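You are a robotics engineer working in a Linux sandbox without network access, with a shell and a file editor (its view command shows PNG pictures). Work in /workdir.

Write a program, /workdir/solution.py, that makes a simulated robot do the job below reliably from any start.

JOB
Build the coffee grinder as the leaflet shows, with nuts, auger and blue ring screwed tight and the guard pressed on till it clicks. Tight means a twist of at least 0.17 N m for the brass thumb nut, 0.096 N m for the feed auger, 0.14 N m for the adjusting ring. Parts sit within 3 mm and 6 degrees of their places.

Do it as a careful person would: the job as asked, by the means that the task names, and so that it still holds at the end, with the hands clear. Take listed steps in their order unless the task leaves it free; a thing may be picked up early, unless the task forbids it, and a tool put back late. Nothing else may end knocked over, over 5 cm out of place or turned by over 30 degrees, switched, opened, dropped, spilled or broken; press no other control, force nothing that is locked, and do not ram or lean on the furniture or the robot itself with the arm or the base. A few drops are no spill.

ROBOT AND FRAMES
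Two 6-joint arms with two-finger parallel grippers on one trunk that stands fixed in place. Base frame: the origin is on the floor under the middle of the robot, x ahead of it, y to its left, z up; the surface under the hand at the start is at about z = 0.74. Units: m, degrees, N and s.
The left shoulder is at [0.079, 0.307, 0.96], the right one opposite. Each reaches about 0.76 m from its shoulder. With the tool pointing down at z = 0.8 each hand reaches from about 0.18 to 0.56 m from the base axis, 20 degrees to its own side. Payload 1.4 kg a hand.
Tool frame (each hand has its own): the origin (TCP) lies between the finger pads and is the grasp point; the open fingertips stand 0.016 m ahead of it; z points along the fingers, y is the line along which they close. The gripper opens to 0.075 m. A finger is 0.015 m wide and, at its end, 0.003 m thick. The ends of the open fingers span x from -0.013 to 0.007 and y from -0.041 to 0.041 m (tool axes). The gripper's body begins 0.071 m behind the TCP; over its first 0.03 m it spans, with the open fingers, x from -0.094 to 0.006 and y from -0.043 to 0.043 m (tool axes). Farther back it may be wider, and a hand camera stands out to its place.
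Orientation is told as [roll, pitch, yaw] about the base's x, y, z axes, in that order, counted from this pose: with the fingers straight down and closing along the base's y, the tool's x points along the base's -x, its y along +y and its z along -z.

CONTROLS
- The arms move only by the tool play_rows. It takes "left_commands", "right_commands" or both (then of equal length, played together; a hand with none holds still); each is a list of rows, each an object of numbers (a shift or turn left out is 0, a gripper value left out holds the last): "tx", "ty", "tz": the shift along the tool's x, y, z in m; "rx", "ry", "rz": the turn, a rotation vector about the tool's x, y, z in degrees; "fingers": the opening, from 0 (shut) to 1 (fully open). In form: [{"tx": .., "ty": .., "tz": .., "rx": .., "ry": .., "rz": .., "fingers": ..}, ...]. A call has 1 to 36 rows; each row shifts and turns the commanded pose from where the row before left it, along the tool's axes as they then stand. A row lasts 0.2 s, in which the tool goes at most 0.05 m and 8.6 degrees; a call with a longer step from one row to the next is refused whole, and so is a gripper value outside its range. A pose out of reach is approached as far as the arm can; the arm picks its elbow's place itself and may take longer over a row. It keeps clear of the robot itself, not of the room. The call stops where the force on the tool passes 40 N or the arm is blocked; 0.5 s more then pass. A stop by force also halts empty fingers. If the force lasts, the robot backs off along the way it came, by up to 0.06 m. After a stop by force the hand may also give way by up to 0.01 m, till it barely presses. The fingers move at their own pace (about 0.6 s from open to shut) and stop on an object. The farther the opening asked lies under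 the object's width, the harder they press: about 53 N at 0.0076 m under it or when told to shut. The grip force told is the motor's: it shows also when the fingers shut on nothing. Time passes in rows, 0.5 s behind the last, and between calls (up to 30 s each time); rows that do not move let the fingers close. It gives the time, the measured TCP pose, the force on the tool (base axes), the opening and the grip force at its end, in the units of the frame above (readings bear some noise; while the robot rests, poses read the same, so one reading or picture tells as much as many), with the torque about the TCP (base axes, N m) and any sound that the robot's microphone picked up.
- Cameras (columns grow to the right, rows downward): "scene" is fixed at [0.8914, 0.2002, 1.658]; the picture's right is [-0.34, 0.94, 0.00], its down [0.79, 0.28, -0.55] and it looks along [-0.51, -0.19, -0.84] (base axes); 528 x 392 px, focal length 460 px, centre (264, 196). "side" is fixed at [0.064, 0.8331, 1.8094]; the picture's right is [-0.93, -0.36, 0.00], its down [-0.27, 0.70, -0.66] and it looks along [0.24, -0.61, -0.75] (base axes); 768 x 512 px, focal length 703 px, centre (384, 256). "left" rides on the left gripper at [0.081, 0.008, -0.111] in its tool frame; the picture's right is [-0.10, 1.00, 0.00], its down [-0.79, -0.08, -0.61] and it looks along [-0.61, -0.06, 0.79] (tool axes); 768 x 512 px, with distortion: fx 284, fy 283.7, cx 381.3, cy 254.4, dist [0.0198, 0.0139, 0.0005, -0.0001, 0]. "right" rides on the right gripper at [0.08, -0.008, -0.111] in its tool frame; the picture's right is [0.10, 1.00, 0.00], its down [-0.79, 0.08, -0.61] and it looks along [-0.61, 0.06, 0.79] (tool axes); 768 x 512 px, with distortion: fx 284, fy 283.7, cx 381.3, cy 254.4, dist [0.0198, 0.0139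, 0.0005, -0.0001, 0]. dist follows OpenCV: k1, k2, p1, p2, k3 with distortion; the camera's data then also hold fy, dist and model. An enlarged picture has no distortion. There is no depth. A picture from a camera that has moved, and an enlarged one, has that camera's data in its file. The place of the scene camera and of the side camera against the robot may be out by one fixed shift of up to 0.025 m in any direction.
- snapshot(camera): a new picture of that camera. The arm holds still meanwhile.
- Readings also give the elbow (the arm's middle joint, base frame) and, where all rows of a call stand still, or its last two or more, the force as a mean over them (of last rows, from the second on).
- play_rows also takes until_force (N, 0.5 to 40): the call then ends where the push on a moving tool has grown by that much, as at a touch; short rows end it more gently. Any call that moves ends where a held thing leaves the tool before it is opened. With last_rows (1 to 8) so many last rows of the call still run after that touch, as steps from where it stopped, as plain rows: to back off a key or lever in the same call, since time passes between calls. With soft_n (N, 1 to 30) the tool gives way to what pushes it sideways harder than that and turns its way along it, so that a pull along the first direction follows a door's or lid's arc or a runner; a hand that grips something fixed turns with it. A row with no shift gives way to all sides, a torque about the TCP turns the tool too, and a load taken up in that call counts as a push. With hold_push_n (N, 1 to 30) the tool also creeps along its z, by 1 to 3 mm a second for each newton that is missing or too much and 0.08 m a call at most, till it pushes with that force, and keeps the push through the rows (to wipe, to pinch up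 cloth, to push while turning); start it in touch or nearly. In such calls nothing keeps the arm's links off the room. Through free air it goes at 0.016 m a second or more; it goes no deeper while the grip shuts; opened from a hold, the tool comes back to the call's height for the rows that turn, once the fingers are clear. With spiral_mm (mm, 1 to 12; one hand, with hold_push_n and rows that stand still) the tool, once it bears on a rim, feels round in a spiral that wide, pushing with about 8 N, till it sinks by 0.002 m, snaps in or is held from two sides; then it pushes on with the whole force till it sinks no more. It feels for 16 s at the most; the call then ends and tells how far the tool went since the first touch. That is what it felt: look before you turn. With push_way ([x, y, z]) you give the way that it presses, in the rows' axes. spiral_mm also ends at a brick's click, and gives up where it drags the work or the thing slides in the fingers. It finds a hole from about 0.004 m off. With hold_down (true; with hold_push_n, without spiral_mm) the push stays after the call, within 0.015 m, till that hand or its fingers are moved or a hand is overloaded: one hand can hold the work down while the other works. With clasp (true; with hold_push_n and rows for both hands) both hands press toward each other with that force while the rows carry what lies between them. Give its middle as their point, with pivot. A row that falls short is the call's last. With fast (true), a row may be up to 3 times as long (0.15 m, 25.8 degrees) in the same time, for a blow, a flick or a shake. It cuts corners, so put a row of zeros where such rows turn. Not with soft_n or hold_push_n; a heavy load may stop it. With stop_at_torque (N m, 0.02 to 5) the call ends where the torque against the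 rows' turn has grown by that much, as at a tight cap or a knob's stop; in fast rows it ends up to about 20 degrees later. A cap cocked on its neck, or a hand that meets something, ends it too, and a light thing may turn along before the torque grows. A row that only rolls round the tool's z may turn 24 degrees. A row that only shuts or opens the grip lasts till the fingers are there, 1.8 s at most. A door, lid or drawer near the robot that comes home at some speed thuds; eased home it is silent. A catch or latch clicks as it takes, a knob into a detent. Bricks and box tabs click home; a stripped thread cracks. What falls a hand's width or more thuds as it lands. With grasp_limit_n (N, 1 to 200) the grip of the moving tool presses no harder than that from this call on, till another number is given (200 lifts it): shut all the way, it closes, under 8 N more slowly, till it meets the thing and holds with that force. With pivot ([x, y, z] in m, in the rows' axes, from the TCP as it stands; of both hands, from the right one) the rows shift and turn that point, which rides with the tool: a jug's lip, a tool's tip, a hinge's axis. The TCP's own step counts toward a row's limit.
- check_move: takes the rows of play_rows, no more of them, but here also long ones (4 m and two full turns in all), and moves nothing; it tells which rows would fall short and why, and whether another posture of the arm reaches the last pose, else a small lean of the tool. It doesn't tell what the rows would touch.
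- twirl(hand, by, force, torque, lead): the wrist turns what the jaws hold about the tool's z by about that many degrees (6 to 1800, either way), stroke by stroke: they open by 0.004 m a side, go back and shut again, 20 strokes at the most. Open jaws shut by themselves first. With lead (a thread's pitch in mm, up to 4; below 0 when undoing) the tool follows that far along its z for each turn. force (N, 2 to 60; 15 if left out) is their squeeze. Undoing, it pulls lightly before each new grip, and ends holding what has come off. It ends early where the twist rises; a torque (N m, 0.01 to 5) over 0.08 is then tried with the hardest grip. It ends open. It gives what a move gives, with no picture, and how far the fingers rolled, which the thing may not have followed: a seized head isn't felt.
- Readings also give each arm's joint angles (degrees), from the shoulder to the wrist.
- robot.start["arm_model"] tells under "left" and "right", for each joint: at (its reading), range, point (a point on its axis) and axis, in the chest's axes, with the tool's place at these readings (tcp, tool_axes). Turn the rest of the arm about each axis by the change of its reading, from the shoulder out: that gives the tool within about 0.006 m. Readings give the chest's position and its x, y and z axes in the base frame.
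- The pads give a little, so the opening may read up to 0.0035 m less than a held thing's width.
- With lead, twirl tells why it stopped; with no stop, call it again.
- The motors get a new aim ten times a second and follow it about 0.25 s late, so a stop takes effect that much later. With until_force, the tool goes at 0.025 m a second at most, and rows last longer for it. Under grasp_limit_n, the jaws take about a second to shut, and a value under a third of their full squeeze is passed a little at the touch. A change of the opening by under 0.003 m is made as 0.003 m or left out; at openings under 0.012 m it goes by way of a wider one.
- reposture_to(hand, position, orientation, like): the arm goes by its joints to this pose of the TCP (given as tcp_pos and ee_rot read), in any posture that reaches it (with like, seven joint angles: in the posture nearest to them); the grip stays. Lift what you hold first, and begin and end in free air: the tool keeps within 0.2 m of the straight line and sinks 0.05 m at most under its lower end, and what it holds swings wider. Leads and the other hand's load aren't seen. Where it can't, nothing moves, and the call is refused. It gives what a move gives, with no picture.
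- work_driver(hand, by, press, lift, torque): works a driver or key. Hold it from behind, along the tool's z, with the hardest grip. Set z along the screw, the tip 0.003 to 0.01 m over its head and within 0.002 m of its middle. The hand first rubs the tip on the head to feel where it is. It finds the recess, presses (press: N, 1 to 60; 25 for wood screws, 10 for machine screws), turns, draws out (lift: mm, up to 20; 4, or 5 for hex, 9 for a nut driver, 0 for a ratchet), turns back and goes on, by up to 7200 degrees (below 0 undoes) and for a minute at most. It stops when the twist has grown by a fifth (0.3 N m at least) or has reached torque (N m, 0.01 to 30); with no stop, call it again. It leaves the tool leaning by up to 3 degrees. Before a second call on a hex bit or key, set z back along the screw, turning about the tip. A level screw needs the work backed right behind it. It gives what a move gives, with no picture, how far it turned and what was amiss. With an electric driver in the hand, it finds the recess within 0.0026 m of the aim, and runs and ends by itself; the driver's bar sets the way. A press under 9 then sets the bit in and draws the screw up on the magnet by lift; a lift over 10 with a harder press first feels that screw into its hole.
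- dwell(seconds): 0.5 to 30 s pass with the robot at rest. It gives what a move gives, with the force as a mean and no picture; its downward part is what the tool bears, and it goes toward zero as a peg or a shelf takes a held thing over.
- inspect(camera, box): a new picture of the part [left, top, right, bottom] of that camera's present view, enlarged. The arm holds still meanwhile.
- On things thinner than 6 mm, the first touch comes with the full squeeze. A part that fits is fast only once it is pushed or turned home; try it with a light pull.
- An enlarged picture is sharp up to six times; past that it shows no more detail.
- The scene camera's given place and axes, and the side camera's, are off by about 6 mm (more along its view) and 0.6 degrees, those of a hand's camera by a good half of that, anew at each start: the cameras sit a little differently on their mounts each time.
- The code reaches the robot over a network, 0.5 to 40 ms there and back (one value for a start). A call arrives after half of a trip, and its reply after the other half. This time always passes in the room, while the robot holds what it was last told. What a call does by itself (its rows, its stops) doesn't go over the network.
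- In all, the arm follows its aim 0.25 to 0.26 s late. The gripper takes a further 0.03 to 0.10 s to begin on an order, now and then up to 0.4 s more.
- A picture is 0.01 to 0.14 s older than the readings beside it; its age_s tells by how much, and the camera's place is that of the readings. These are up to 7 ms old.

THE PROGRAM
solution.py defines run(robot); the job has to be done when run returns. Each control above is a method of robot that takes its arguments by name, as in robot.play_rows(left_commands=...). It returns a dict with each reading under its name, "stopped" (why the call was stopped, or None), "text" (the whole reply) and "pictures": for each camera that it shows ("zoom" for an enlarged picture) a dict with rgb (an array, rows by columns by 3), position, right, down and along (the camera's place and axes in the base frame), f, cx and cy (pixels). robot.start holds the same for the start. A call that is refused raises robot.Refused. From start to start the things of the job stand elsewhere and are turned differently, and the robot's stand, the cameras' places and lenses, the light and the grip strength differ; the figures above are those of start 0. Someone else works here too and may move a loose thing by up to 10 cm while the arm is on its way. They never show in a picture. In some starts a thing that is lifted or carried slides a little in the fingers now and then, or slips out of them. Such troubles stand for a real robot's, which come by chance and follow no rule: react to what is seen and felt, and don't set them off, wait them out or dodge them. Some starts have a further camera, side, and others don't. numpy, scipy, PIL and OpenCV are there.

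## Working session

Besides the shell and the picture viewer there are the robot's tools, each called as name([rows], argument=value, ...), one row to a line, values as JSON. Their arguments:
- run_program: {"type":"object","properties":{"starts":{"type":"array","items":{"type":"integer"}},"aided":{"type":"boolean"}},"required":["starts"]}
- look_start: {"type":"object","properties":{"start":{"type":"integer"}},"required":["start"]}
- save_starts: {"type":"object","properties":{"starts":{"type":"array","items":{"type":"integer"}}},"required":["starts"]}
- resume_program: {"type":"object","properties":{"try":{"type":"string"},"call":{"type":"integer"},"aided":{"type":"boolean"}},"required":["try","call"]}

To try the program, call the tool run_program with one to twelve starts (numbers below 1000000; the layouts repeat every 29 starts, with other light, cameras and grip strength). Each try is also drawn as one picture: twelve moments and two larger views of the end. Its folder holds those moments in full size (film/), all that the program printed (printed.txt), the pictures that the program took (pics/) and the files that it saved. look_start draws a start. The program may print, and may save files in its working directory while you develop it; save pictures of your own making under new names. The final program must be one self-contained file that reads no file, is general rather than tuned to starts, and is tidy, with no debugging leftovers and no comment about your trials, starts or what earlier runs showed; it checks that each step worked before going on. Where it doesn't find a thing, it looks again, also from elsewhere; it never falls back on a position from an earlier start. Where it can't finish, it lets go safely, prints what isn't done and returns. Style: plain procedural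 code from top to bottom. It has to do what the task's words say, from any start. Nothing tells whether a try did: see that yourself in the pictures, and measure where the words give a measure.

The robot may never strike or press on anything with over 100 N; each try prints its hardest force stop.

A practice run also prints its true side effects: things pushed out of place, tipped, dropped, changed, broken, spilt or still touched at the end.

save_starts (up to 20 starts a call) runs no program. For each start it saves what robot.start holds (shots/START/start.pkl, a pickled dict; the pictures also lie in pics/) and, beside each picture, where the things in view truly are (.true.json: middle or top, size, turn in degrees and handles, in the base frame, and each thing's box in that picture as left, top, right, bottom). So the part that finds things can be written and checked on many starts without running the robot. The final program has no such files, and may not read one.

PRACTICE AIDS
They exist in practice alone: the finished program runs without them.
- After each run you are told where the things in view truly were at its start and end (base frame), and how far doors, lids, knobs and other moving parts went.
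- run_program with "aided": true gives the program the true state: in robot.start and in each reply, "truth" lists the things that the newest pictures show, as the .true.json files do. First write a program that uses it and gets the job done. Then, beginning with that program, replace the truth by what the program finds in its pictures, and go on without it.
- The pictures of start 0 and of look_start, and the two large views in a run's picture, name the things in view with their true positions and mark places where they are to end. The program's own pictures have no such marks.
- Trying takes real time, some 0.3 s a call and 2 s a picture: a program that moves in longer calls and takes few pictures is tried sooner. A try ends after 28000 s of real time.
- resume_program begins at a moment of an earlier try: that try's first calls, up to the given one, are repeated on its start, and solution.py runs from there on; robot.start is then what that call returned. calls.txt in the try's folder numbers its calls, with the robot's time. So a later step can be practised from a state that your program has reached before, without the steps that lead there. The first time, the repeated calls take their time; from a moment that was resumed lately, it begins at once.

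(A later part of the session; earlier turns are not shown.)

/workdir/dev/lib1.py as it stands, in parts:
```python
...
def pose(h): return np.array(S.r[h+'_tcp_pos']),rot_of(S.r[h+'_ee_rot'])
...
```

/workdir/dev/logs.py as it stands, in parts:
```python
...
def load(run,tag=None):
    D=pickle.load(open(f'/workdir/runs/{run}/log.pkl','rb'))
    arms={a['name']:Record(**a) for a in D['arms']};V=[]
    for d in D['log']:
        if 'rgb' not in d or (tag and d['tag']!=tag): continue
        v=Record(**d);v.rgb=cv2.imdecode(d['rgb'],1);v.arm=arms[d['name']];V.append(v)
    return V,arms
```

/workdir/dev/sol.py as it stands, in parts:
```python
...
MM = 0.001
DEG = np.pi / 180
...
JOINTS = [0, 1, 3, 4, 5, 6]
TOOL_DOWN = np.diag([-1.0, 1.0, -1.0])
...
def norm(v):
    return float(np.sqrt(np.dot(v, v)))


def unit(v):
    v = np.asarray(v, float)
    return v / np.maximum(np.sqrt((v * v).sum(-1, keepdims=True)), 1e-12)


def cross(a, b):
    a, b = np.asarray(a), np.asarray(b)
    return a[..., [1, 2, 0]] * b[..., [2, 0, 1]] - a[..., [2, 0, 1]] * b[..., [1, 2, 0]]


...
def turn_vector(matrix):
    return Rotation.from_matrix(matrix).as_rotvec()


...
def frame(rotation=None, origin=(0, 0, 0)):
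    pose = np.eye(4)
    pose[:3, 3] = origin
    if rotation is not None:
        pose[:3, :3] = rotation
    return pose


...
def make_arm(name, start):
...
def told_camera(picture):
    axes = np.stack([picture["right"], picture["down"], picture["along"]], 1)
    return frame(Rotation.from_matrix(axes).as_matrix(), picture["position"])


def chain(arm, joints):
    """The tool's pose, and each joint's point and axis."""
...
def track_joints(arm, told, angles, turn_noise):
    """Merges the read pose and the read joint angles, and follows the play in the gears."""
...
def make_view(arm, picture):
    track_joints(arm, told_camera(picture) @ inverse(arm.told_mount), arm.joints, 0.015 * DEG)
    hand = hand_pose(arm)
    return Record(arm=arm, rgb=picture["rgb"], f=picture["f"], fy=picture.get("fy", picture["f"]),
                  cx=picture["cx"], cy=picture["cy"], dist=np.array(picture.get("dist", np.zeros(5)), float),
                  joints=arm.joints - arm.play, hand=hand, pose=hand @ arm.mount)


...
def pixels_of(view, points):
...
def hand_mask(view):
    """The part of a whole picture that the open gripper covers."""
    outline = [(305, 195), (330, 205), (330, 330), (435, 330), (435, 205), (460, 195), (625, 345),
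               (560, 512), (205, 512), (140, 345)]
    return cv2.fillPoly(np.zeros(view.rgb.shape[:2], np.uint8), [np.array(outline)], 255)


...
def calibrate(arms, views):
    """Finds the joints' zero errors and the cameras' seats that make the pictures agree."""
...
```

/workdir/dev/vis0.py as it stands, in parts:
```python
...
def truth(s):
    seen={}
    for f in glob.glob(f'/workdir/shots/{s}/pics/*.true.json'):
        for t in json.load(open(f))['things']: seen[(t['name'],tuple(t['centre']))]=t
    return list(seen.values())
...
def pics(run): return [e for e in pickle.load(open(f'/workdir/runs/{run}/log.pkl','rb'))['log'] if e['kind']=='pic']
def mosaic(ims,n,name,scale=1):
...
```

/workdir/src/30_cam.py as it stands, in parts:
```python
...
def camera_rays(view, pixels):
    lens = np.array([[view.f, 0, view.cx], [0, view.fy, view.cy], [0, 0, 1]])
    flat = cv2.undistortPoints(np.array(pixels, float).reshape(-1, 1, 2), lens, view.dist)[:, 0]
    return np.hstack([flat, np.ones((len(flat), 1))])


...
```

```bash
cd /workdir && cat src/25_move.py src/30_cam.py src/40_calib.py dev/devkit.py dev/logs.py dev/vis0.py dev/build.py
```

```text
# ---------------------------------------------------------------- moving

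def take_readings(reply):
    for arm in job.arms:
        axes = Rotation.from_euler("xyz", reply[arm.name + "_ee_rot"], degrees=True).as_matrix() @ TOOL_DOWN
        arm.told = frame(axes, reply[arm.name + "_tcp_pos"])
        track_joints(arm, arm.told, np.radians(reply[arm.name + "_joint angles"])[JOINTS], 0.04 * DEG)
        arm.opening = reply[arm.name + "_opening"]
        arm.grip = reply[arm.name + "_grip_force"]
        arm.force = np.array(reply[arm.name + "_wrist_force"])
        arm.torque = np.array(reply[arm.name + "_torque"])
    job.reply = reply


def send(arm, aims, fingers=None, **options):
    """Plays motor aims as rows. Returns False if the robot did not play them all."""
    rows, pose = [], arm.command
    for aim in aims:
        goal = chain(arm, aim)[0]
        step = inverse(pose) @ goal
        count = int(max(norm(step[:3, 3]) / 0.048, norm(turn_vector(step[:3, :3])) / (8.4 * DEG))) + 1
        for later in [between(pose, goal, k / count) for k in range(1, count + 1)]:
            step, pose = inverse(pose) @ later, later
            values = np.concatenate([step[:3, 3], turn_vector(step[:3, :3]) / DEG])
            rows.append(dict(zip(("tx", "ty", "tz", "rx", "ry", "rz"), values.tolist())))
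    if fingers is not None:
        rows[0]["fingers"] = arm.fingers = float(np.clip(fingers, 0, 1))
    for first in range(0, len(rows), 36):
        reply = job.robot.play_rows(**{arm.name + "_commands": rows[first:first + 36]}, **options)
        take_readings(reply)
        if reply["stopped"] or "out of reach" in reply["text"]:
            arm.command, arm.aim = chain(arm, arm.joints)[0], arm.joints.copy()
            return False
    arm.command, arm.aim = pose, aims[-1].copy()
    return True


def reach_margin(arm, joints):
    """How far the true joints are from the nearest end of their range."""
    read = joints - arm.offset
    room = np.minimum(np.minimum(read, joints) - arm.range[:, 0], arm.range[:, 1] - np.maximum(read, joints))
    room[2] -= 18 * DEG
    return room.min()


def posture_for(arm, goal):
    """The true joint angles for a pose, or None where the arm does not get there."""
    wrist = carried(goal, carried(inverse(arm.tool), arm.points[4]))
    out = wrist - arm.points[0]
    if np.hypot(out[0], out[1]) > 0.6:
        return None
    spin = wrap(heading(-goal[:3, 0]) - heading(out))
    seed = np.array([heading(out) * arm.axes[0][2], 30 * DEG, 90 * DEG, 55 * DEG, 90 * DEG,
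                     -spin * np.sign(arm.axes[5][2]) * -1])
    joints = joints_for(arm, goal, seed)
    return joints if joints is not None and reach_margin(arm, joints) > 2.5 * DEG else None


def eased(count):
    share = np.arange(1, count + 1) / count
    return share * share * (3 - 2 * share)


def sweep(arm, joints, fingers=None):
    """A free move, straight in the joints, to true joint angles."""
    start, goal = arm.aim, joints - arm.offset
    poses = [chain(arm, start + share * (goal - start))[0] for share in np.linspace(0, 1, 7)]
    steps = [inverse(a) @ b for a, b in zip(poses, poses[1:])]
    count = max(sum(norm(step[:3, 3]) for step in steps) / 0.028,
                sum(norm(turn_vector(step[:3, :3])) for step in steps) / (5.5 * DEG))
    return send(arm, [start + share * (goal - start) for share in eased(int(count) + 2)] + [goal], fingers)


# ---------------------------------------------------------------- pictures

def make_view(arm, picture):
    track_joints(arm, told_camera(picture) @ inverse(arm.told_mount), arm.joints, 0.015 * DEG)
    hand = hand_pose(arm)
    return Record(arm=arm, rgb=picture["rgb"], f=picture["f"], fy=picture.get("fy", picture["f"]),
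                  cx=picture["cx"], cy=picture["cy"], dist=np.array(picture.get("dist", np.zeros(5)), float),
                  joints=arm.joints - arm.play, hand=hand, pose=hand @ arm.mount)


def camera_rays(view, pixels):
    lens = np.array([[view.f, 0, view.cx], [0, view.fy, view.cy], [0, 0, 1]])
    flat = cv2.undistortPoints(np.array(pixels, float).reshape(-1, 1, 2), lens, view.dist)[:, 0]
    return np.hstack([flat, np.ones((len(flat), 1))])


def pixels_of(view, points):
    local = (np.asarray(points) - view.pose[:3, 3]) @ view.pose[:3, :3]
    depth = np.maximum(local[..., 2], 1e-3)
    x, y = local[..., 0] / depth, local[..., 1] / depth
    if view.dist.any():
        k1, k2, p1, p2 = view.dist[:4]
        r = np.minimum(x * x + y * y, 4.0)
        gain = 1 + r * (k1 + r * k2)
        x, y = x * gain + 2 * p1 * x * y + p2 * (r + 2 * x * x), y * gain + p1 * (r + 2 * y * y) + 2 * p2 * x * y
    return np.stack([view.cx + view.f * x, view.cy + view.fy * y], -1)


def look(arm):
    return make_view(arm, job.robot.snapshot(camera=arm.name)["pictures"][arm.name])


def look_at(arm, points, border=12):
    """An enlarged picture that holds the given points."""
    pixels = pixels_of(Record(**{**vars(arm.lens), "pose": hand_pose(arm) @ arm.mount}), points)
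    low, high = pixels.min(0) - border, pixels.max(0) + border
    half = np.array([1.5, 1.0]) * np.clip(np.max((high - low) / [3.0, 2.0]), 43, 255)
    middle = np.clip((low + high) / 2, half, [768, 512] - half)
    box = np.rint(np.concatenate([middle - half, middle + half])).astype(int).tolist()
    return make_view(arm, job.robot.inspect(camera=arm.name, box=box)["pictures"]["zoom"])


# ---------------------------------------------------------------- finding the arms' true geometry

def hand_mask(view):
    """The part of a whole picture that the open gripper covers."""
    outline = [(305, 195), (330, 205), (330, 330), (435, 330), (435, 205), (460, 195), (625, 345),
               (560, 512), (205, 512), (140, 345)]
    return cv2.fillPoly(np.zeros(view.rgb.shape[:2], np.uint8), [np.array(outline)], 255)


def features(view):
    grey = cv2.createCLAHE(1.5, (4, 3)).apply(cv2.cvtColor(view.rgb, cv2.COLOR_RGB2GRAY))
    finder = cv2.SIFT_create(1300, contrastThreshold=0.025, enable_precise_upscale=True)
    keys, traits = finder.detectAndCompute(grey, 255 - hand_mask(view))
    return unit(camera_rays(view, [key.pt for key in keys])), np.sqrt(traits / traits.sum(1, keepdims=True))


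def matched_rays(views):
    """For pairs of pictures, the rays (in camera axes) of the details that both show."""
    found = [features(view) for view in views]
    pairs = []
    for i, (rays_i, traits_i) in enumerate(found):
        for j, (rays_j, traits_j) in enumerate(found[:i]):
            alike = traits_i @ traits_j.T
            best, rows = alike.argmax(1), np.arange(len(alike))
            first = alike[rows, best]
            mutual = alike.argmax(0)[best] == rows
            alike[rows, best] = 0
            good = mutual & (1 - first < 0.6 * (1 - alike.max(1)))
            if good.sum() >= 8:
                pairs.append((i, j, rays_i[good], rays_j[best[good]]))
    return pairs


def calibrate(arms, views):
    """Finds the joints' zero errors and the cameras' seats that make the pictures agree."""
    pairs = matched_rays(views)
    spread = np.array([1.5 * DEG] * 3 + [4 * DEG] * 3 + [4 * MM] * 3 + [0.25 * DEG] * 3)
    spread = np.concatenate([spread] * len(arms) + [np.full(6 * len(views), 0.06 * DEG)])
    state = np.zeros(len(spread))
    for slack in (30, 30, 20, 12, 8, 5, 3, 2, 1.5, 1, 0.7, 0.7, 0.5, 0.5, 0.5):
        cameras, slopes, columns = [], [], []
        for k, arm in enumerate(arms):
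            arm.offset, shift, twist = np.split(state[12 * k:12 * k + 12], [6, 9])
            arm.mount = frame(turn(twist) @ arm.told_mount[:3, :3], arm.told_mount[:3, 3] + shift)
        for k, view in enumerate(views):
            own = np.arange(6) + 12 * len(arms) + 6 * k
            pose, points, axes = chain(view.arm, view.joints + view.arm.offset + state[own])
            view.hand, view.pose = pose, pose @ view.arm.mount
            by_joint = jacobian(view.pose[:3, 3], points, axes)
            cameras.append(view.pose)
            slopes.append(np.hstack([by_joint, np.kron(np.eye(2), pose[:3, :3]), by_joint]))
            columns.append(np.concatenate([np.arange(12) + 12 * arms.index(view.arm), own]))
        normal, pull, agree = np.diag(spread ** -2.0), -state / spread ** 2, 0
        for i, j, rays_i, rays_j in pairs:
            a, b = rays_i @ cameras[i][:3, :3].T, rays_j @ cameras[j][:3, :3].T
            gap = cameras[j][:3, 3] - cameras[i][:3, 3]
            across, side_a, side_b = cross(a, b), cross(b, gap), cross(gap, a)
            scale = views[i].f / np.sqrt((side_a ** 2).sum(1) + (side_b ** 2).sum(1))
            error = across @ gap * scale
            ahead = ((side_a * across).sum(1) < 0) & ((side_b * across).sum(1) > 0)
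            weight = ahead / (1 + (error / slack) ** 2) ** 2 / slack ** 2
            weight *= min(1.0, 60 / len(error))
            slope = np.hstack([np.hstack([-across, cross(a, side_a)]) @ slopes[i],
                               np.hstack([across, cross(b, side_b)]) @ slopes[j]]) * scale[:, None]
            both = np.concatenate([columns[i], columns[j]])
            np.add.at(normal, (both[:, None], both), slope.T * weight @ slope)
            np.add.at(pull, both, -slope.T @ (weight * error))
            agree += np.sum(ahead & (np.abs(error) < 1))
        state = state + np.linalg.solve(normal, pull)
    doubt = np.sqrt(np.diag(np.linalg.inv(normal)))[:12 * len(arms)]
    return agree, doubt

import pickle, time, sys, os, glob, json
np.set_printoptions(precision=2,suppress=True,linewidth=170)
def start_number(robot):
    best=None
    for s in range(29):
        d=json.load(open(f'/workdir/dev/starts.json'))[str(s)]
        e=norm(np.array(d[0])-robot.start['left_tcp_pos'])+norm(np.array(d[1])-robot.start['right_tcp_pos'])
        if best is None or e<best[0]: best=(e,s)
    return best[1]
def truth_of(s):
    seen={}
    for f in glob.glob(f'/workdir/shots/{s}/pics/*.true.json'):
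        for t in json.load(open(f))['things']: seen[(t['name'],tuple(t['centre']))]=t
    return list(seen.values())
LOG=[]
def keep(view,tag,**kw):
    d={k:v for k,v in vars(view).items() if k!='arm'}
    d['rgb']=cv2.imencode('.png',view.rgb)[1]; d.update(tag=tag,name=view.arm.name,opening=view.arm.opening,**kw)
    LOG.append(d); return view
def dump():
    pickle.dump(dict(log=LOG,arms=[{k:v for k,v in vars(a).items() if k!='lens'} for a in job.arms]),open('log.pkl','wb'))
def begin(robot):
    job.robot=robot; job.arms=[make_arm(h,robot.start) for h in ('right','left')]
    take_readings(robot.start)
    for a in job.arms:
        a.lens=make_view(a,robot.start['pictures'][a.name])
def go(arm,pose,fingers=None):
    q=posture_for(arm,pose)
    if q is None: print('unreachable',pose[:3,3]); return False
    if not sweep(arm,q,fingers): print('!!',job.reply['stopped'],[l for l in job.reply['text'].split('\n') if 'reach' in l])
    return True
SURVEY=[(0.33,0.42,0.93,25,0,0),(0.43,0.40,0.93,-20,8,12),(0.30,0.33,0.92,-60,-12,0),(0.36,0.27,0.95,55,0,-12),(0.27,0.22,0.92,0,-15,0),(0.44,0.2,0.95,20,20,10),(0.38,0.1,0.93,-70,0,-10),(0.36,0.0,0.94,-10,10,0)]
def survey():
    views=[keep(a.lens,'cal') for a in job.arms]
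    for a in job.arms:
        go(a,tool_pose([0.25,a.side*0.42,0.95],0))
    for a in job.arms:
        for x,y,z,yaw,lean,roll in SURVEY:
            if go(a,tool_pose([x,a.side*y,z],a.side*yaw*DEG,lean*DEG,a.side*roll*DEG)): views.append(keep(look(a),'cal'))
        go(a,tool_pose([0.25,a.side*0.42,0.95],0))
    t=time.time();ag,d=calibrate(job.arms,views)
    for a in job.arms: print('cal',ag,a.offset/DEG,(a.mount-a.told_mount)[:3,3]/MM,turn_vector(a.mount[:3,:3]@a.told_mount[:3,:3].T)/DEG)
    print('doubt',d[:12]/np.array([DEG]*6+[MM]*3+[DEG]*3),time.time()-t)
    return views
import sys; sys.path.insert(0,'/workdir/dev')
from sol import *
from vis0 import mosaic,truth,pickle
np.set_printoptions(precision=2,suppress=True,linewidth=170)
def load(run,tag=None):
    D=pickle.load(open(f'/workdir/runs/{run}/log.pkl','rb'))
    arms={a['name']:Record(**a) for a in D['arms']};V=[]
    for d in D['log']:
        if 'rgb' not in d or (tag and d['tag']!=tag): continue
        v=Record(**d);v.rgb=cv2.imdecode(d['rgb'],1);v.arm=arms[d['name']];V.append(v)
    return V,arms
import numpy as np, cv2, pickle, json, glob
from scipy.spatial.transform import Rotation as Rot
from scipy.ndimage import map_coordinates
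np.set_printoptions(precision=4,suppress=True,linewidth=170)
def camR(pic): return Rot.from_matrix(np.stack([pic['right'],pic['down'],pic['along']],1)).as_matrix()
def pcam(pic,X):
    x=X[...,0]/X[...,2]; y=X[...,1]/X[...,2]
    if 'dist' in pic and pic.get('dist') is not None:
        k1,k2,p1,p2,k3=pic['dist']; r=x*x+y*y; g=1+r*(k1+r*(k2+r*k3))
        x,y=x*g+2*p1*x*y+p2*(r+2*x*x),y*g+p1*(r+2*y*y)+2*p2*x*y
    return np.stack([pic['cx']+pic['f']*x,pic['cy']+pic.get('fy',pic['f'])*y],-1)
def project(pic,P,pose=None):
    c,R=pose if pose is not None else (pic['position'],camR(pic))
    return pcam(pic,(np.asarray(P)-c)@R)
def rays(pic,uv):
    uv=np.asarray(uv,float)
    K=np.array([[pic['f'],0,pic['cx']],[0,pic.get('fy',pic['f']),pic['cy']],[0,0,1]])
    n=cv2.undistortPoints(uv.reshape(-1,1,2),K,np.array(pic.get('dist',np.zeros(5)),float)).reshape(-1,2)
    return np.c_[n,np.ones(len(n))]
def truth(s):
    seen={}
    for f in glob.glob(f'/workdir/shots/{s}/pics/*.true.json'):
        for t in json.load(open(f))['things']: seen[(t['name'],tuple(t['centre']))]=t
    return list(seen.values())
def Rz(d): return Rot.from_euler('z',d,degrees=True).as_matrix()
def pics(run): return [e for e in pickle.load(open(f'/workdir/runs/{run}/log.pkl','rb'))['log'] if e['kind']=='pic']
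def mosaic(ims,n,name,scale=1):
    ims=[i if i.ndim==3 else np.dstack([i]*3) for i in ims]
    h=max(i.shape[0] for i in ims); w=max(i.shape[1] for i in ims)
    ims=[np.pad(i,((0,h-i.shape[0]),(0,w-i.shape[1]),(0,0))) for i in ims]
    while len(ims)%n: ims.append(np.zeros_like(ims[0]))
    m=np.vstack([np.hstack(ims[i:i+n]) for i in range(0,len(ims),n)])
    if scale!=1: m=cv2.resize(m,None,fx=scale,fy=scale,interpolation=cv2.INTER_AREA if scale<1 else cv2.INTER_CUBIC)
    cv2.imwrite('/workdir/pics/'+name+'.png',m[:,:,::-1])
import sys,glob
src=''.join(open(f).read() for f in sorted(glob.glob('/workdir/src/*.py')))
open('/workdir/dev/sol.py','w').write(src)
if len(sys.argv)>1:
    extra=''.join('\n'+open('/workdir/dev/'+a).read() for a in sys.argv[1:] if a!='final')
    open('/workdir/solution.py','w').write(src.rstrip('\n')+'\n'+extra)
```

```bash
cd /workdir && cat dev/x1.py dev/t_cal.py dev/fitk3.py dev/ba.py && cat shots/8/pics/000_scene.true.json | head -c 2500; ls shots/8 shots/8/pics; cat runs/008_start26/printed.txt | head -40
```

```text
def camera_at(arm,point,yaw,tilt,dist,lean):
    """camera looks at the point along yaw, tilt from vertical"""
    d=level(yaw)*np.sin(tilt)-UP*np.cos(tilt)
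    T=tool_pose([0,0,0],yaw,lean)
    return shifted(T,point-d*dist-T[:3,:3]@arm.mount[:3,3])
def closeups(things):
    for t in things:
        c=np.array(t['centre']);arm=job.arms[int(c[1]>0)];r=max(t['size'][:2])/2
        y0=heading(c-arm.points[0])
        n=0
        for yaw,tilt,dist,lean in [(0,2,0.17,-15),(70,30,0.19,0),(-70,30,0.19,0),(0,52,0.17,25),(50,55,0.17,25),(-50,55,0.17,25),(0,30,0.2,10),(0,15,0.2,0)]:
            T=camera_at(arm,c,y0+yaw*DEG,tilt*DEG,dist*(1.25 if r>0.07 else 1),lean*DEG)
            low=0.835 if r>0.07 else 0.80
            if T[2,3]<low: T=camera_at(arm,c,y0+yaw*DEG,tilt*DEG,dist+(low-T[2,3])/np.cos(tilt*DEG),lean*DEG)
            if posture_for(arm,T) is None or n>=6: continue
            n+=1
            go(arm,T)
            pts=c+np.array([[r,0,0],[-r,0,0],[0,r,0],[0,-r,0],[0,0,t['size'][2]/2]])
            keep(look_at(arm,pts,6),t['name'],truth=t)
            if r>0.07:
                keep(look_at(arm,c+(pts-c)*0.35,6),t['name'],truth=t)
        print(t['name'],n)
        go(arm,tool_pose([0.33,arm.side*0.3,0.93],0))
def run(robot):
    s=start_number(robot);begin(robot);print('start',s)
    tr=truth_of(s)
    if s==0:
        arm=job.arms[0];rec=[]
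        def do(aims):
            send(arm,aims);rec.append((arm.aim.copy(),arm.joints.copy(),arm.force,arm.torque))
        for T in (tool_pose([0.40,-0.1,0.84],30*DEG),tool_pose([0.5,-0.2,0.84],70*DEG)):
            go(arm,T);q0=arm.aim.copy()
            for x in list(np.arange(0,2.1,.2))+list(np.arange(1.8,-2.1,-.2))+list(np.arange(-1.8,2.1,.2)):
                do([q0+x*DEG*np.array([.5,1,-1,1,1,1])])
            for x in (0,2,0,2,-2,2,-1,1,-1,1):
                a=arm.aim.copy();b=q0+x*DEG*np.array([.5,1,-1,1,1,1])
                do([a+(b-a)*k for k in eased(3)]);do([b])
        pickle.dump(rec,open('fr.pkl','wb'))
    elif s==8:
        survey()
        for arm in job.arms:
            go(arm,tool_pose([0.33,arm.side*0.05,0.84],0,-25*DEG))
            for f in (1,0.7,0.4,0.15,0):
                send(arm,[arm.aim]*5,fingers=f)
                keep(look(arm),'fingers')
                keep(make_view(arm,robot.inspect(camera=arm.name,box=[260,180,500,340])['pictures']['zoom']),'fingers')
            go(arm,tool_pose([0.25,arm.side*0.42,0.95],0),fingers=1)
    else:
        survey()
        pick={23:['grinder base','drive gear','grinding chamber'],26:['felt washer','paddle wheel','cone burr','ring burr','feed auger'],20:['burr carrier','hopper gasket','adjusting ring'],13:['short spring','brass thumb nut']}[s]
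        th=[t for t in tr if t['name'] in pick]
        if s==20: th.append(dict(name='finger guard',centre=[0.516,-0.306,0.76],size=[0.09,0.09,0.024]))
        if s==13: th=th[1:]
        closeups(th)
    dump()
import sys,time; sys.path.insert(0,'/workdir/dev')
from vis0 import pics,pickle
from sol import *
np.set_printoptions(precision=2,suppress=True,linewidth=170)
for s in (0,8,23):
    L=pics(f'007_start{s}');start=pickle.load(open(f'/workdir/shots/{s}/start.pkl','rb'))
    arms=[make_arm(h,start) for h in ('right','left')];V=[]
    for e in L:
        a=arms[e['h']=='left'];h=a.name
        track_joints(a,frame(Rotation.from_euler('xyz',e['r'][h+'_ee_rot'],degrees=True).as_matrix()@TOOL_DOWN,e['r'][h+'_tcp_pos']),np.radians(e['r'][h+'_joint angles'])[JOINTS],0.04*DEG)
        V.append(make_view(a,e['pic']))
    ref=None
    for sub in (range(60),list(range(0,8))+list(range(30,38)),list(range(8,16))+list(range(38,46)),list(range(16,24))+list(range(46,54))):
        t=time.time();ag,d=calibrate(arms,[V[i] for i in sub])
        print(s,len(sub),ag,round(time.time()-t,1))
        for a in arms: print('  ',a.offset/DEG,(a.mount-a.told_mount)[:3,3]/MM,turn_vector(a.mount[:3,:3]@a.told_mount[:3,:3].T)/DEG)
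    print('  doubt',d[:12]/np.array([DEG]*6+[MM]*3+[DEG]*3))
import sys; sys.path.insert(0,'/workdir/dev')
from fitk import *
from ba import ba
def pred(e,y,arms,extra):
    a=arms[e['h']]
    dq=y[:6].copy()
    if extra is not None:
        dq=dq-extra[:6]*np.tanh(np.degrees(e['qc']-e['qm'])/0.15)+extra[6:12]*e['tau']
    p0,R_0,_,_=a.fk(e['qm']);p1,R1,_,_=a.fk(e['qm']+np.radians(dq))
    return p1+R1@(R_0.T@(e['c0']-p0)+y[6:9]*1e-3),R1@Rot.from_rotvec(y[9:12],degrees=True).as_matrix()@R_0.T@e['Rc0']
def fit(E,arms,ex):
    def res(x):
        r=[]
        for e in E:
            k=0 if e['h']=='right' else 1
            c,Rc=pred(e,x[7+12*k:19+12*k],arms,x[31:] if ex else None)
            G=Rot.from_rotvec(x[3:6],degrees=True).as_matrix();o=np.array([.4,0,.9])
            r.append(np.r_[(o+G@(e['c']-o)*(1+x[6]*.01)+x[:3]*1e-3-c)*1e3,4*Rot.from_matrix(G@e['Rc']@Rc.T).as_rotvec(degrees=True)])
        return np.r_[np.ravel(r),x*np.r_[[.01]*7,[.05]*6,[.1]*3,[1]*3,[.05]*6,[.1]*3,[1]*3,[1]*12]]
    s=least_squares(res,np.zeros(43),loss='cauchy',x_scale='jac',max_nfev=25)
    return s.x,s.fun[:-43].reshape(-1,6)/[1,1,1,4,4,4]
for run in sys.argv[1:]:
    E,arms=load(run)
    for e in E:
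        P=np.vstack([e['Pj'],e['p']]);A=e['J'][3:].T
        m=[0,1.5,1.0,.45,.4,.7];com=(P[:-1]+P[1:])/2
        e['tau']=np.array([sum(A[j]@np.cross(com[k]-P[j],[0,0,-9.81*m[k]]) for k in range(j,6)) for j in range(6)])
    x,r=fit([e for e in E if e['n']>80],arms,False)
    pp=[pred(e,x[7:19] if e['h']=='right' else x[19:31],arms,None) for e in E]
    P,obs=pickle.load(open(f'/workdir/runs/{run}/tracks.pkl','rb'))
    i=obs[:,0].astype(int);k=obs[:,1].astype(int)
    Rs=np.array([p[1] for p in pp]);cs=np.array([p[0] for p in pp])
    d=np.einsum('nij,nj->ni',Rs[i],np.c_[obs[:,2:],np.ones(len(obs))]);d/=np.linalg.norm(d,axis=1)[:,None]
    M=np.eye(3)-d[:,:,None]*d[:,None,:];A=np.zeros((len(P),3,3));b=np.zeros((len(P),3));np.add.at(A,k,M);np.add.at(b,k,np.einsum('nij,nj->ni',M,cs[i]))
    P=np.linalg.solve(A,b[...,None])[...,0]
    X=np.einsum('nji,nj->ni',Rs[i],P[k]-cs[i]);er=np.linalg.norm(X[:,:2]/X[:,2:]-obs[:,2:],axis=1)*284
    bad=np.zeros(len(P),bool);bad[k[er>3]]=True
    obs=obs[~bad[k]]
    Rs,cs,P=ba(Rs,cs,P,obs)
    cnt=np.bincount(obs[:,0].astype(int),minlength=len(E))
    for e,R,c,n in zip(E,Rs,cs,cnt): e['Rc']=R;e['c']=c;e['n']=n
    E=[e for e in E if e['n']>70]
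    for ex in (False,True):
        x,r=fit(E,arms,ex)
        print(run,ex,x[:7],'\n R',x[7:19],'\n L',x[19:31],'\n ex',x[31:])
        for h in ('right','left'): print(h,'res std',r[[e['h']==h for e in E]].std(0))
import sys; sys.path.insert(0,'/workdir/dev')
from vis0 import *
import scipy.sparse as sp, scipy.sparse.linalg as sl
def skew(v):
    K=np.zeros(v.shape[:-1]+(3,3));K[...,0,1]=-v[...,2];K[...,0,2]=v[...,1];K[...,1,2]=-v[...,0];return K-np.swapaxes(K,-1,-2)
def ba(Rs,cs,P,obs):
    Rs=np.array(Rs);cs=np.array(cs);R_0=Rs.copy();c0=cs.copy();P=P.copy()
    i=obs[:,0].astype(int);k=obs[:,1].astype(int);N=len(cs);M=len(obs)
    for it,sc in enumerate([20,20,10,10,5,5,3,2,2,1,1,1,.7,.7,.7,.7,.7,.7]):
        X=np.einsum('nji,nj->ni',Rs[i],P[k]-cs[i]);z=X[:,2:]
        r=(X[:,:2]/z-obs[:,2:])*284
        w=1/(1+(r**2).sum(1)/sc**2); w=np.sqrt(w)
        D=np.zeros((M,2,3));D[:,0,0]=D[:,1,1]=1/z[:,0];D[:,:,2]=-X[:,:2]/z**2;D*=284*w[:,None,None]
        JP=D@np.swapaxes(Rs[i],1,2);JR=JP@skew(P[k]-cs[i])
        J=np.concatenate([-JP,JR,JP],2)
        cols=np.concatenate([6*i[:,None]+np.arange(6),6*N+3*k[:,None]+np.arange(3)],1)
        A=sp.csr_matrix((J.ravel(),(np.repeat(np.arange(2*M),9),np.repeat(cols,2,0).ravel())),shape=(2*M,6*N+3*len(P)))
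        pw=np.r_[np.tile([1/0.03]*3+[1/0.15]*3,N),np.full(3*len(P),3.)]**2
        pr=np.r_[np.c_[cs-c0,Rot.from_matrix(Rs@np.swapaxes(R_0,1,2)).as_rotvec()].ravel(),np.zeros(3*len(P))]
        d=-sl.spsolve((A.T@A+sp.diags(pw)).tocsc(),A.T@(r*w[:,None]).ravel()+pw*pr)
        dc=d[:6*N].reshape(N,6);cs+=dc[:,:3];Rs=Rot.from_rotvec(dc[:,3:]).as_matrix()@Rs;P+=d[6*N:].reshape(-1,3)
    print('median px',np.median(np.linalg.norm(r,axis=1)))
    return Rs,cs,P
if __name__=='__main__':
    run=sys.argv[1];L=pics(run)
    P,obs=pickle.load(open(f'/workdir/runs/{run}/tracks.pkl','rb'))
    R_0=np.array([camR(e['pic']) for e in L]);c0=np.array([e['pic']['position'] for e in L])
    Rs,cs,P=ba(R_0,c0,P,obs)
    pickle.dump((Rs,cs,P),open(f'/workdir/runs/{run}/ba.pkl','wb'))
    d=np.c_[(cs-c0)*1e3,Rot.from_matrix(np.swapaxes(R_0,1,2)@Rs).as_rotvec(degrees=True)]
    for a in (d[:30],d[30:]): print(a.mean(0),a.std(0))
{"time_s": 0.0, "things": [{"name": "grinder base", "centre": [0.452, 0.056, 0.779], "size": [0.19, 0.14, 0.078], "yaw": -1.0, "tilt": 0, "foot_top_z": [0.74, 0.818], "box": [196, 192, 295, 258]}, {"name": "drive gear", "centre": [0.364, 0.177, 0.756], "size": [0.061, 0.061, 0.019], "yaw": -175.0, "tilt": 14, "foot_top_z": [0.739, 0.773], "box": [289, 235, 317, 254]}, {"name": "grinding chamber", "centre": [0.532, 0.285, 0.772], "size": [0.158, 0.099, 0.049], "yaw": -89.0, "tilt": 0, "foot_top_z": [0.748, 0.797], "box": [229, 280, 280, 348]}, {"name": "felt washer", "centre": [0.442, 0.224, 0.757], "size": [0.03, 0.03, 0.005], "yaw": -89.0, "tilt": 0, "foot_top_z": [0.755, 0.76], "box": [274, 263, 289, 276]}, {"name": "paddle wheel", "centre": [0.431, 0.304, 0.759], "size": [0.05, 0.05, 0.008], "yaw": -89.0, "tilt": 0, "foot_top_z": [0.755, 0.763], "box": [293, 286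, 319, 309]}, {"name": "cone burr", "centre": [0.36, 0.449, 0.757], "size": [0.034, 0.034, 0.018], "yaw": 177.0, "tilt": 0, "foot_top_z": [0.748, 0.765], "box": [372, 337, 392, 356]}, {"name": "short spring", "centre": [0.5, -0.336, 0.755], "size": [0.01, 0.01, 0.014], "yaw": 178.0, "tilt": 0, "foot_top_z": [0.748, 0.762]}, {"name": "short spring", "centre": [0.343, -0.272, 0.755], "size": [0.01, 0.01, 0.014], "yaw": 88.0, "tilt": 0, "foot_top_z": [0.748, 0.762]}, {"name": "short spring", "centre": [0.291, -0.235, 0.755], "size": [0.01, 0.01, 0.014], "yaw": -77.0, "tilt": 0, "foot_top_z": [0.748, 0.762]}, {"name": "burr carrier", "centre": [0.541, -0.158, 0.759], "size": [0.08, 0.072, 0.023], "yaw": -101.0, "tilt": 0, "foot_top_z": [0.748, 0.771], "box": [164, 164, 195, 187]}, {"name": "ring burr", "centre": [0.404, 0.368, 0.76], "size": [0.043, 0.043, 0.024], "yaw": 5.0, "tilt": 0, "foot_top_z": [0.748, 0.772], "box": [324, 304, 348, 331]}, {"name": "hopper gasket", "centre": [0.406, -0.223, 0.753], "size": [0.049, 0.049, 0.01], "yaw": -101.0, "tilt": 0, "foot_top_z": [0.748, 0.758], "box": [210, 146, 228, 159]}, {"name": "brass thumb nut", "centre": [0.398, -0.341, 0.755], "size": [0.025, 0.025, 0.015], "yaw": -140.0, "tilt": 0, "foot_top_z": [0.748, 0.763], "box": [202, 126, 211, 133]}, {"name": "brass thumb nut", "centre": [0.287, -0.096, 0.747], "size": [0.025, 0.025, 0.015], "yaw": -31.0, "tilt": 0, "foot_top_z": [0.74, 0.755], "box": [273, 162, 282, 171]}, {"name": "feed auger", "centre": [0.291, 0.24, 0.749], "size": [0.019, 0.019, 0.022], "yaw": -100.0, "tilt": 90, "foot_top_z": [0.736, shots/8:
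pics
start.pkl

shots/8/pics:
000_left.json
000_left.png
000_left.true.json
000_right.json
000_right.png
000_right.true.json
000_scene.json
000_scene.png
000_scene.true.json
000_side.json
000_side.png
000_side.true.json
start 26
cal 1401 [-0.47  1.07 -0.22  3.8   1.49  1.36] [-1.07 -2.76 -3.53] [-0.02 -0.09  0.03]
cal 1401 [-0.39  0.65 -0.16  1.08 -4.66  1.29] [-0.74  2.92 -5.76] [-0.18 -0.31 -0.03]
doubt [0.12 0.24 0.55 0.51 0.1  0.27 0.52 0.63 1.62 0.08 0.07 0.25] 26.232696533203125
felt washer 6
paddle wheel 6
cone burr 6
ring burr 6
feed auger 6
```

View /workdir/start0/pics/000_side.png

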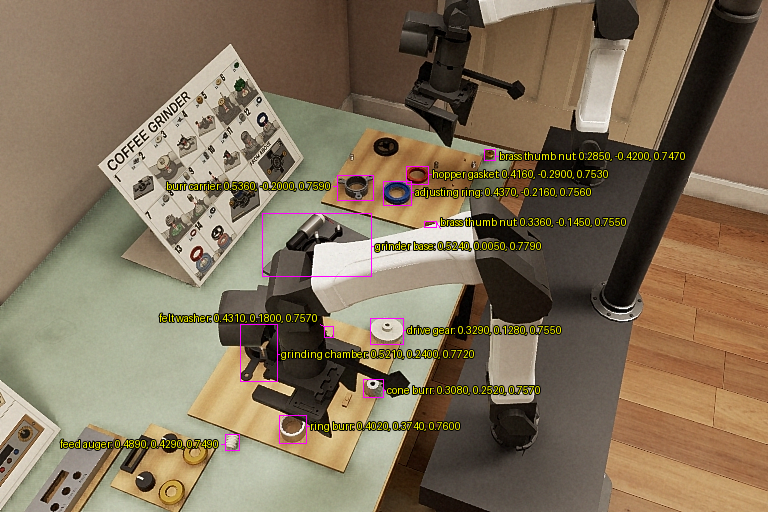

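```bash
cd /workdir && cat > dev/t_abs.py <<'E'
import sys,time; sys.path.insert(0,'/workdir/dev')
from vis0 import pics,pickle,truth,mosaic
from sol import *
np.set_printoptions(precision=2,suppress=True,linewidth=170)
s=int(sys.argv[1])
L=pics(f'007_start{s}');start=pickle.load(open(f'/workdir/shots/{s}/start.pkl','rb'))
arms=[make_arm(h,start) for h in ('right','left')];V=[]
for e in L:
    a=arms[e['h']=='left'];h=a.name
    track_joints(a,frame(Rotation.from_euler('xyz',e['r'][h+'_ee_rot'],degrees=True).as_matrix()@TOOL_DOWN,e['r'][h+'_tcp_pos']),np.radians(e['r'][h+'_joint angles'])[JOINTS],0.04*DEG)
    V.append(make_view(a,e['pic']));V[-1].told=told_camera(e['pic'])
ag,d=calibrate(arms,V[::2])
for a in arms: print('  ',a.offset/DEG,(a.mount-a.told_mount)[:3,3]/MM,turn_vector(a.mount[:3,:3]@a.told_mount[:3,:3].T)/DEG)
T=truth(s);ims=[]
for v in V[::10]:
    im=v.rgb.copy()
    for t in T:
        p=pixels_of(v,t['centre']);cv2.circle(im,tuple(np.int32(p)),3,(255,0,0),-1)
        p=pixels_of(Record(**{**vars(v),'pose':v.told}),t['centre']);cv2.circle(im,tuple(np.int32(p)),2,(0,0,255),-1)
    ims.append(im)
mosaic(ims,2,'abs')
E
python3 dev/t_abs.py 8
```

```text
   [ 0.57  0.66 -0.01 -0.24  1.88 -2.49] [ 1.68 -0.83 -6.25] [-0.11  0.1  -0.  ]
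   [-0.06  0.82 -0.23 -0.14 -0.93 -0.33] [-2.87 -0.98  3.15] [-0.41 -0.33  0.01]
```

View /workdir/pics/abs.png

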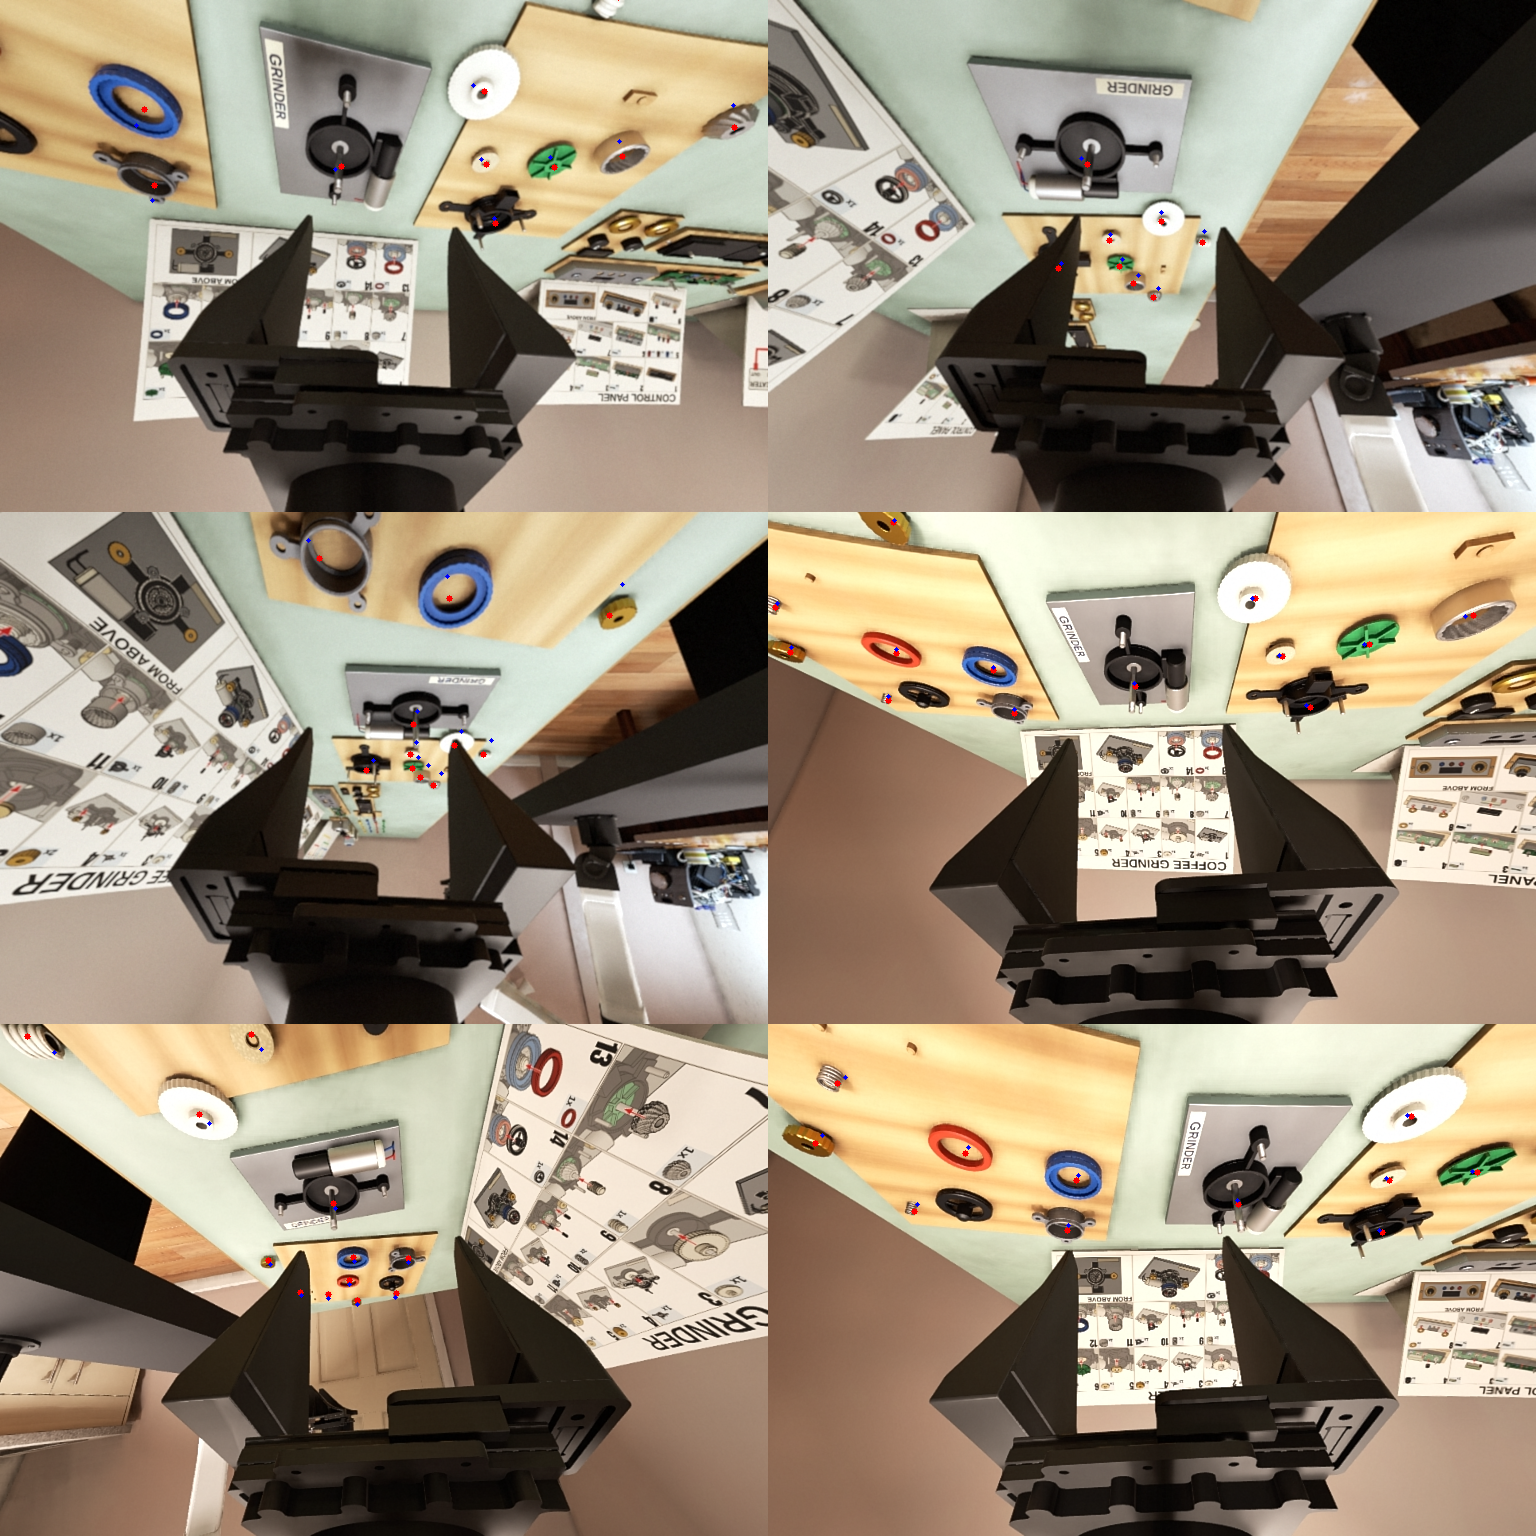

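```bash
cd /workdir && cat > dev/t_abs2.py <<'E'
import sys,time; sys.path.insert(0,'/workdir/dev')
from logs import *
from vis0 import pics
def blob(v,name,c):
    hsv=cv2.cvtColor(v.rgb,cv2.COLOR_RGB2HSV).astype(int);h,s,val=hsv[...,0],hsv[...,1],hsv[...,2]
    m={'hopper gasket':((h<8)|(h>170))&(s>130)&(val>50),'adjusting ring':(h>100)&(h<125)&(s>90)&(val>25),'paddle wheel':(h>50)&(h<85)&(s>120)&(val>25)}[name].astype(np.uint8)
    m=cv2.morphologyEx(m,cv2.MORPH_CLOSE,np.ones((3,3)))
    p=pixels_of(v,c)
    if not(30<p[0]<738 and 30<p[1]<482) or hand_mask(v)[int(p[1]),int(p[0])]: return
    best=None
    for k in cv2.findContours(m,cv2.RETR_EXTERNAL,cv2.CHAIN_APPROX_NONE)[0]:
        k=cv2.convexHull(k);M=cv2.moments(k)
        if M['m00']<250: continue
        q=np.array([M['m10'],M['m01']])/M['m00']
        if norm(q-p)<45 and (best is None or M['m00']>best[0]): best=(M['m00'],q)
    return None if best is None else best[1]
def tri(V,s):
    for t in truth(s):
        if t['name'] not in('hopper gasket','adjusting ring','paddle wheel'): continue
        c=np.array(t['centre'])
        for side in ('right','left'):
            o=[(v,blob(v,t['name'],c)) for v in V if v.arm.name==side];o=[x for x in o if x[1] is not None]
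            if len(o)<3: continue
            d=np.array([unit(v.pose[:3,:3]@camera_rays(v,q)[0]) for v,q in o]);C=np.array([v.pose[:3,3] for v,q in o])
            w=np.ones(len(o))
            for it in range(8):
                M=(np.eye(3)-d[:,:,None]*d[:,None,:])*w[:,None,None];P=np.linalg.solve(M.sum(0),np.einsum('nij,nj->i',M,C))
                e=np.linalg.norm(cross(P-C,d),axis=1);w=1/(1+(e/0.002)**2)
            print('  ',t['name'],side,len(o),'err mm',(P-c)/MM,'res',np.median(e)/MM)
for s in (0,8,23):
    L=pics(f'007_start{s}');start=pickle.load(open(f'/workdir/shots/{s}/start.pkl','rb'))
    arms=[make_arm(h,start) for h in ('right','left')];V=[]
    for e in L:
        a=arms[e['h']=='left'];h=a.name
        track_joints(a,frame(Rotation.from_euler('xyz',e['r'][h+'_ee_rot'],degrees=True).as_matrix()@TOOL_DOWN,e['r'][h+'_tcp_pos']),np.radians(e['r'][h+'_joint angles'])[JOINTS],0.04*DEG)
        V.append(make_view(a,e['pic']))
    V=V[::2];calibrate(arms,V);print('007',s);tri(V,s);del L
for s in (8,13,20,23,26):
    V,arms=load(f'008_start{s}','cal')
    for v in V: v.pose=chain(v.arm,v.joints+v.arm.offset)[0]@v.arm.mount
    print('008',s);tri(V,s)
E
python3 dev/t_abs2.py
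```

```text
007 0
   paddle wheel right 8 err mm [-2.51 21.36 -7.14] res 0.7588117275204701
   hopper gasket left 7 err mm [23.56 22.04 -5.93] res 0.3055467730618794
   adjusting ring left 10 err mm [19.58 22.03 -5.94] res 0.4596200192787747
007 8
   paddle wheel right 6 err mm [-1.39 -0.99 -8.06] res 0.418102404368755
   paddle wheel left 4 err mm [-5.19 -4.48 -3.88] res 0.12031737514041449
   hopper gasket right 3 err mm [-5.   -1.53 -1.75] res 0.172686097250341
   hopper gasket left 9 err mm [-4.09 -2.49 -2.41] res 0.5599273579278915
   adjusting ring right 7 err mm [-4.15 -3.95 -2.65] res 0.5392435754471434
   adjusting ring left 11 err mm [-3.92 -4.18 -2.97] res 0.5275533736904364
007 23
   paddle wheel right 6 err mm [-13.96   0.58  -7.24] res 0.5718871849895829
   paddle wheel left 4 err mm [-13.93   0.85  -7.78] res 0.7176120521924388
   hopper gasket right 3 err mm [-12.84   0.65  -4.15] res 0.23590111816533582
   hopper gasket left 5 err mm [-11.11  -1.9   -5.99] res 0.7324066679508762
   adjusting ring right 5 err mm [-17.26   4.35   2.89] res 1.2262685517456668
   adjusting ring left 10 err mm [-11.98  -3.    -5.63] res 0.7028427813537813
008 8
   paddle wheel left 4 err mm [  1.27  -0.72 -11.14] res 1.6511309588460816
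   hopper gasket right 7 err mm [-0.76 -4.86 -5.52] res 0.857235016830329
   hopper gasket left 3 err mm [-0.58 -5.08 -7.12] res 0.9679786586302713
   adjusting ring right 7 err mm [-1.64 -4.24 -2.92] res 1.4793632326121051
008 13
   paddle wheel left 4 err mm [-5.16 -2.11 -5.09] res 1.2616649980750008
   hopper gasket right 7 err mm [-11.19  -3.08  -1.71] res 0.8898062270422188
   hopper gasket left 4 err mm [-11.41  -5.37  -0.99] res 0.5539166595080304
   adjusting ring right 3 err mm [-9.11 -2.58  1.14] res 0.647566128307913
008 20
   paddle wheel left 5 err mm [-1.68 -2.26 -5.44] res 0.9684810921166583
   hopper gasket right 7 err mm [-9.41 -5.79 -3.85] res 0.9732102717970423
   hopper gasket left 3 err mm [-10.21  -5.12  -1.82] res 0.6181171820680742
   adjusting ring right 6 err mm [-7.99 -4.1  -0.56] res 1.6667292718036522
   adjusting ring left 3 err mm [-7.58 -6.36 -3.61] res 0.3630227190913598
008 23
   paddle wheel left 7 err mm [-14.14   0.09  -4.23] res 1.1996764333870424
   hopper gasket right 6 err mm [-11.3   -2.27  -2.9 ] res 0.7414973953683204
   adjusting ring right 6 err mm [-12.87  -2.05   0.03] res 0.7176039830371103
008 26
   paddle wheel left 5 err mm [ -8.13 -12.27  -2.85] res 1.0438217508424585
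   hopper gasket right 6 err mm [-17.86  -6.04   1.41] res 0.7327971771174825
   adjusting ring right 7 err mm [-16.35  -5.2    4.73] res 0.7560360210185176
   adjusting ring left 3 err mm [-15.01 -16.73   0.47] res 0.8595992032429639
```

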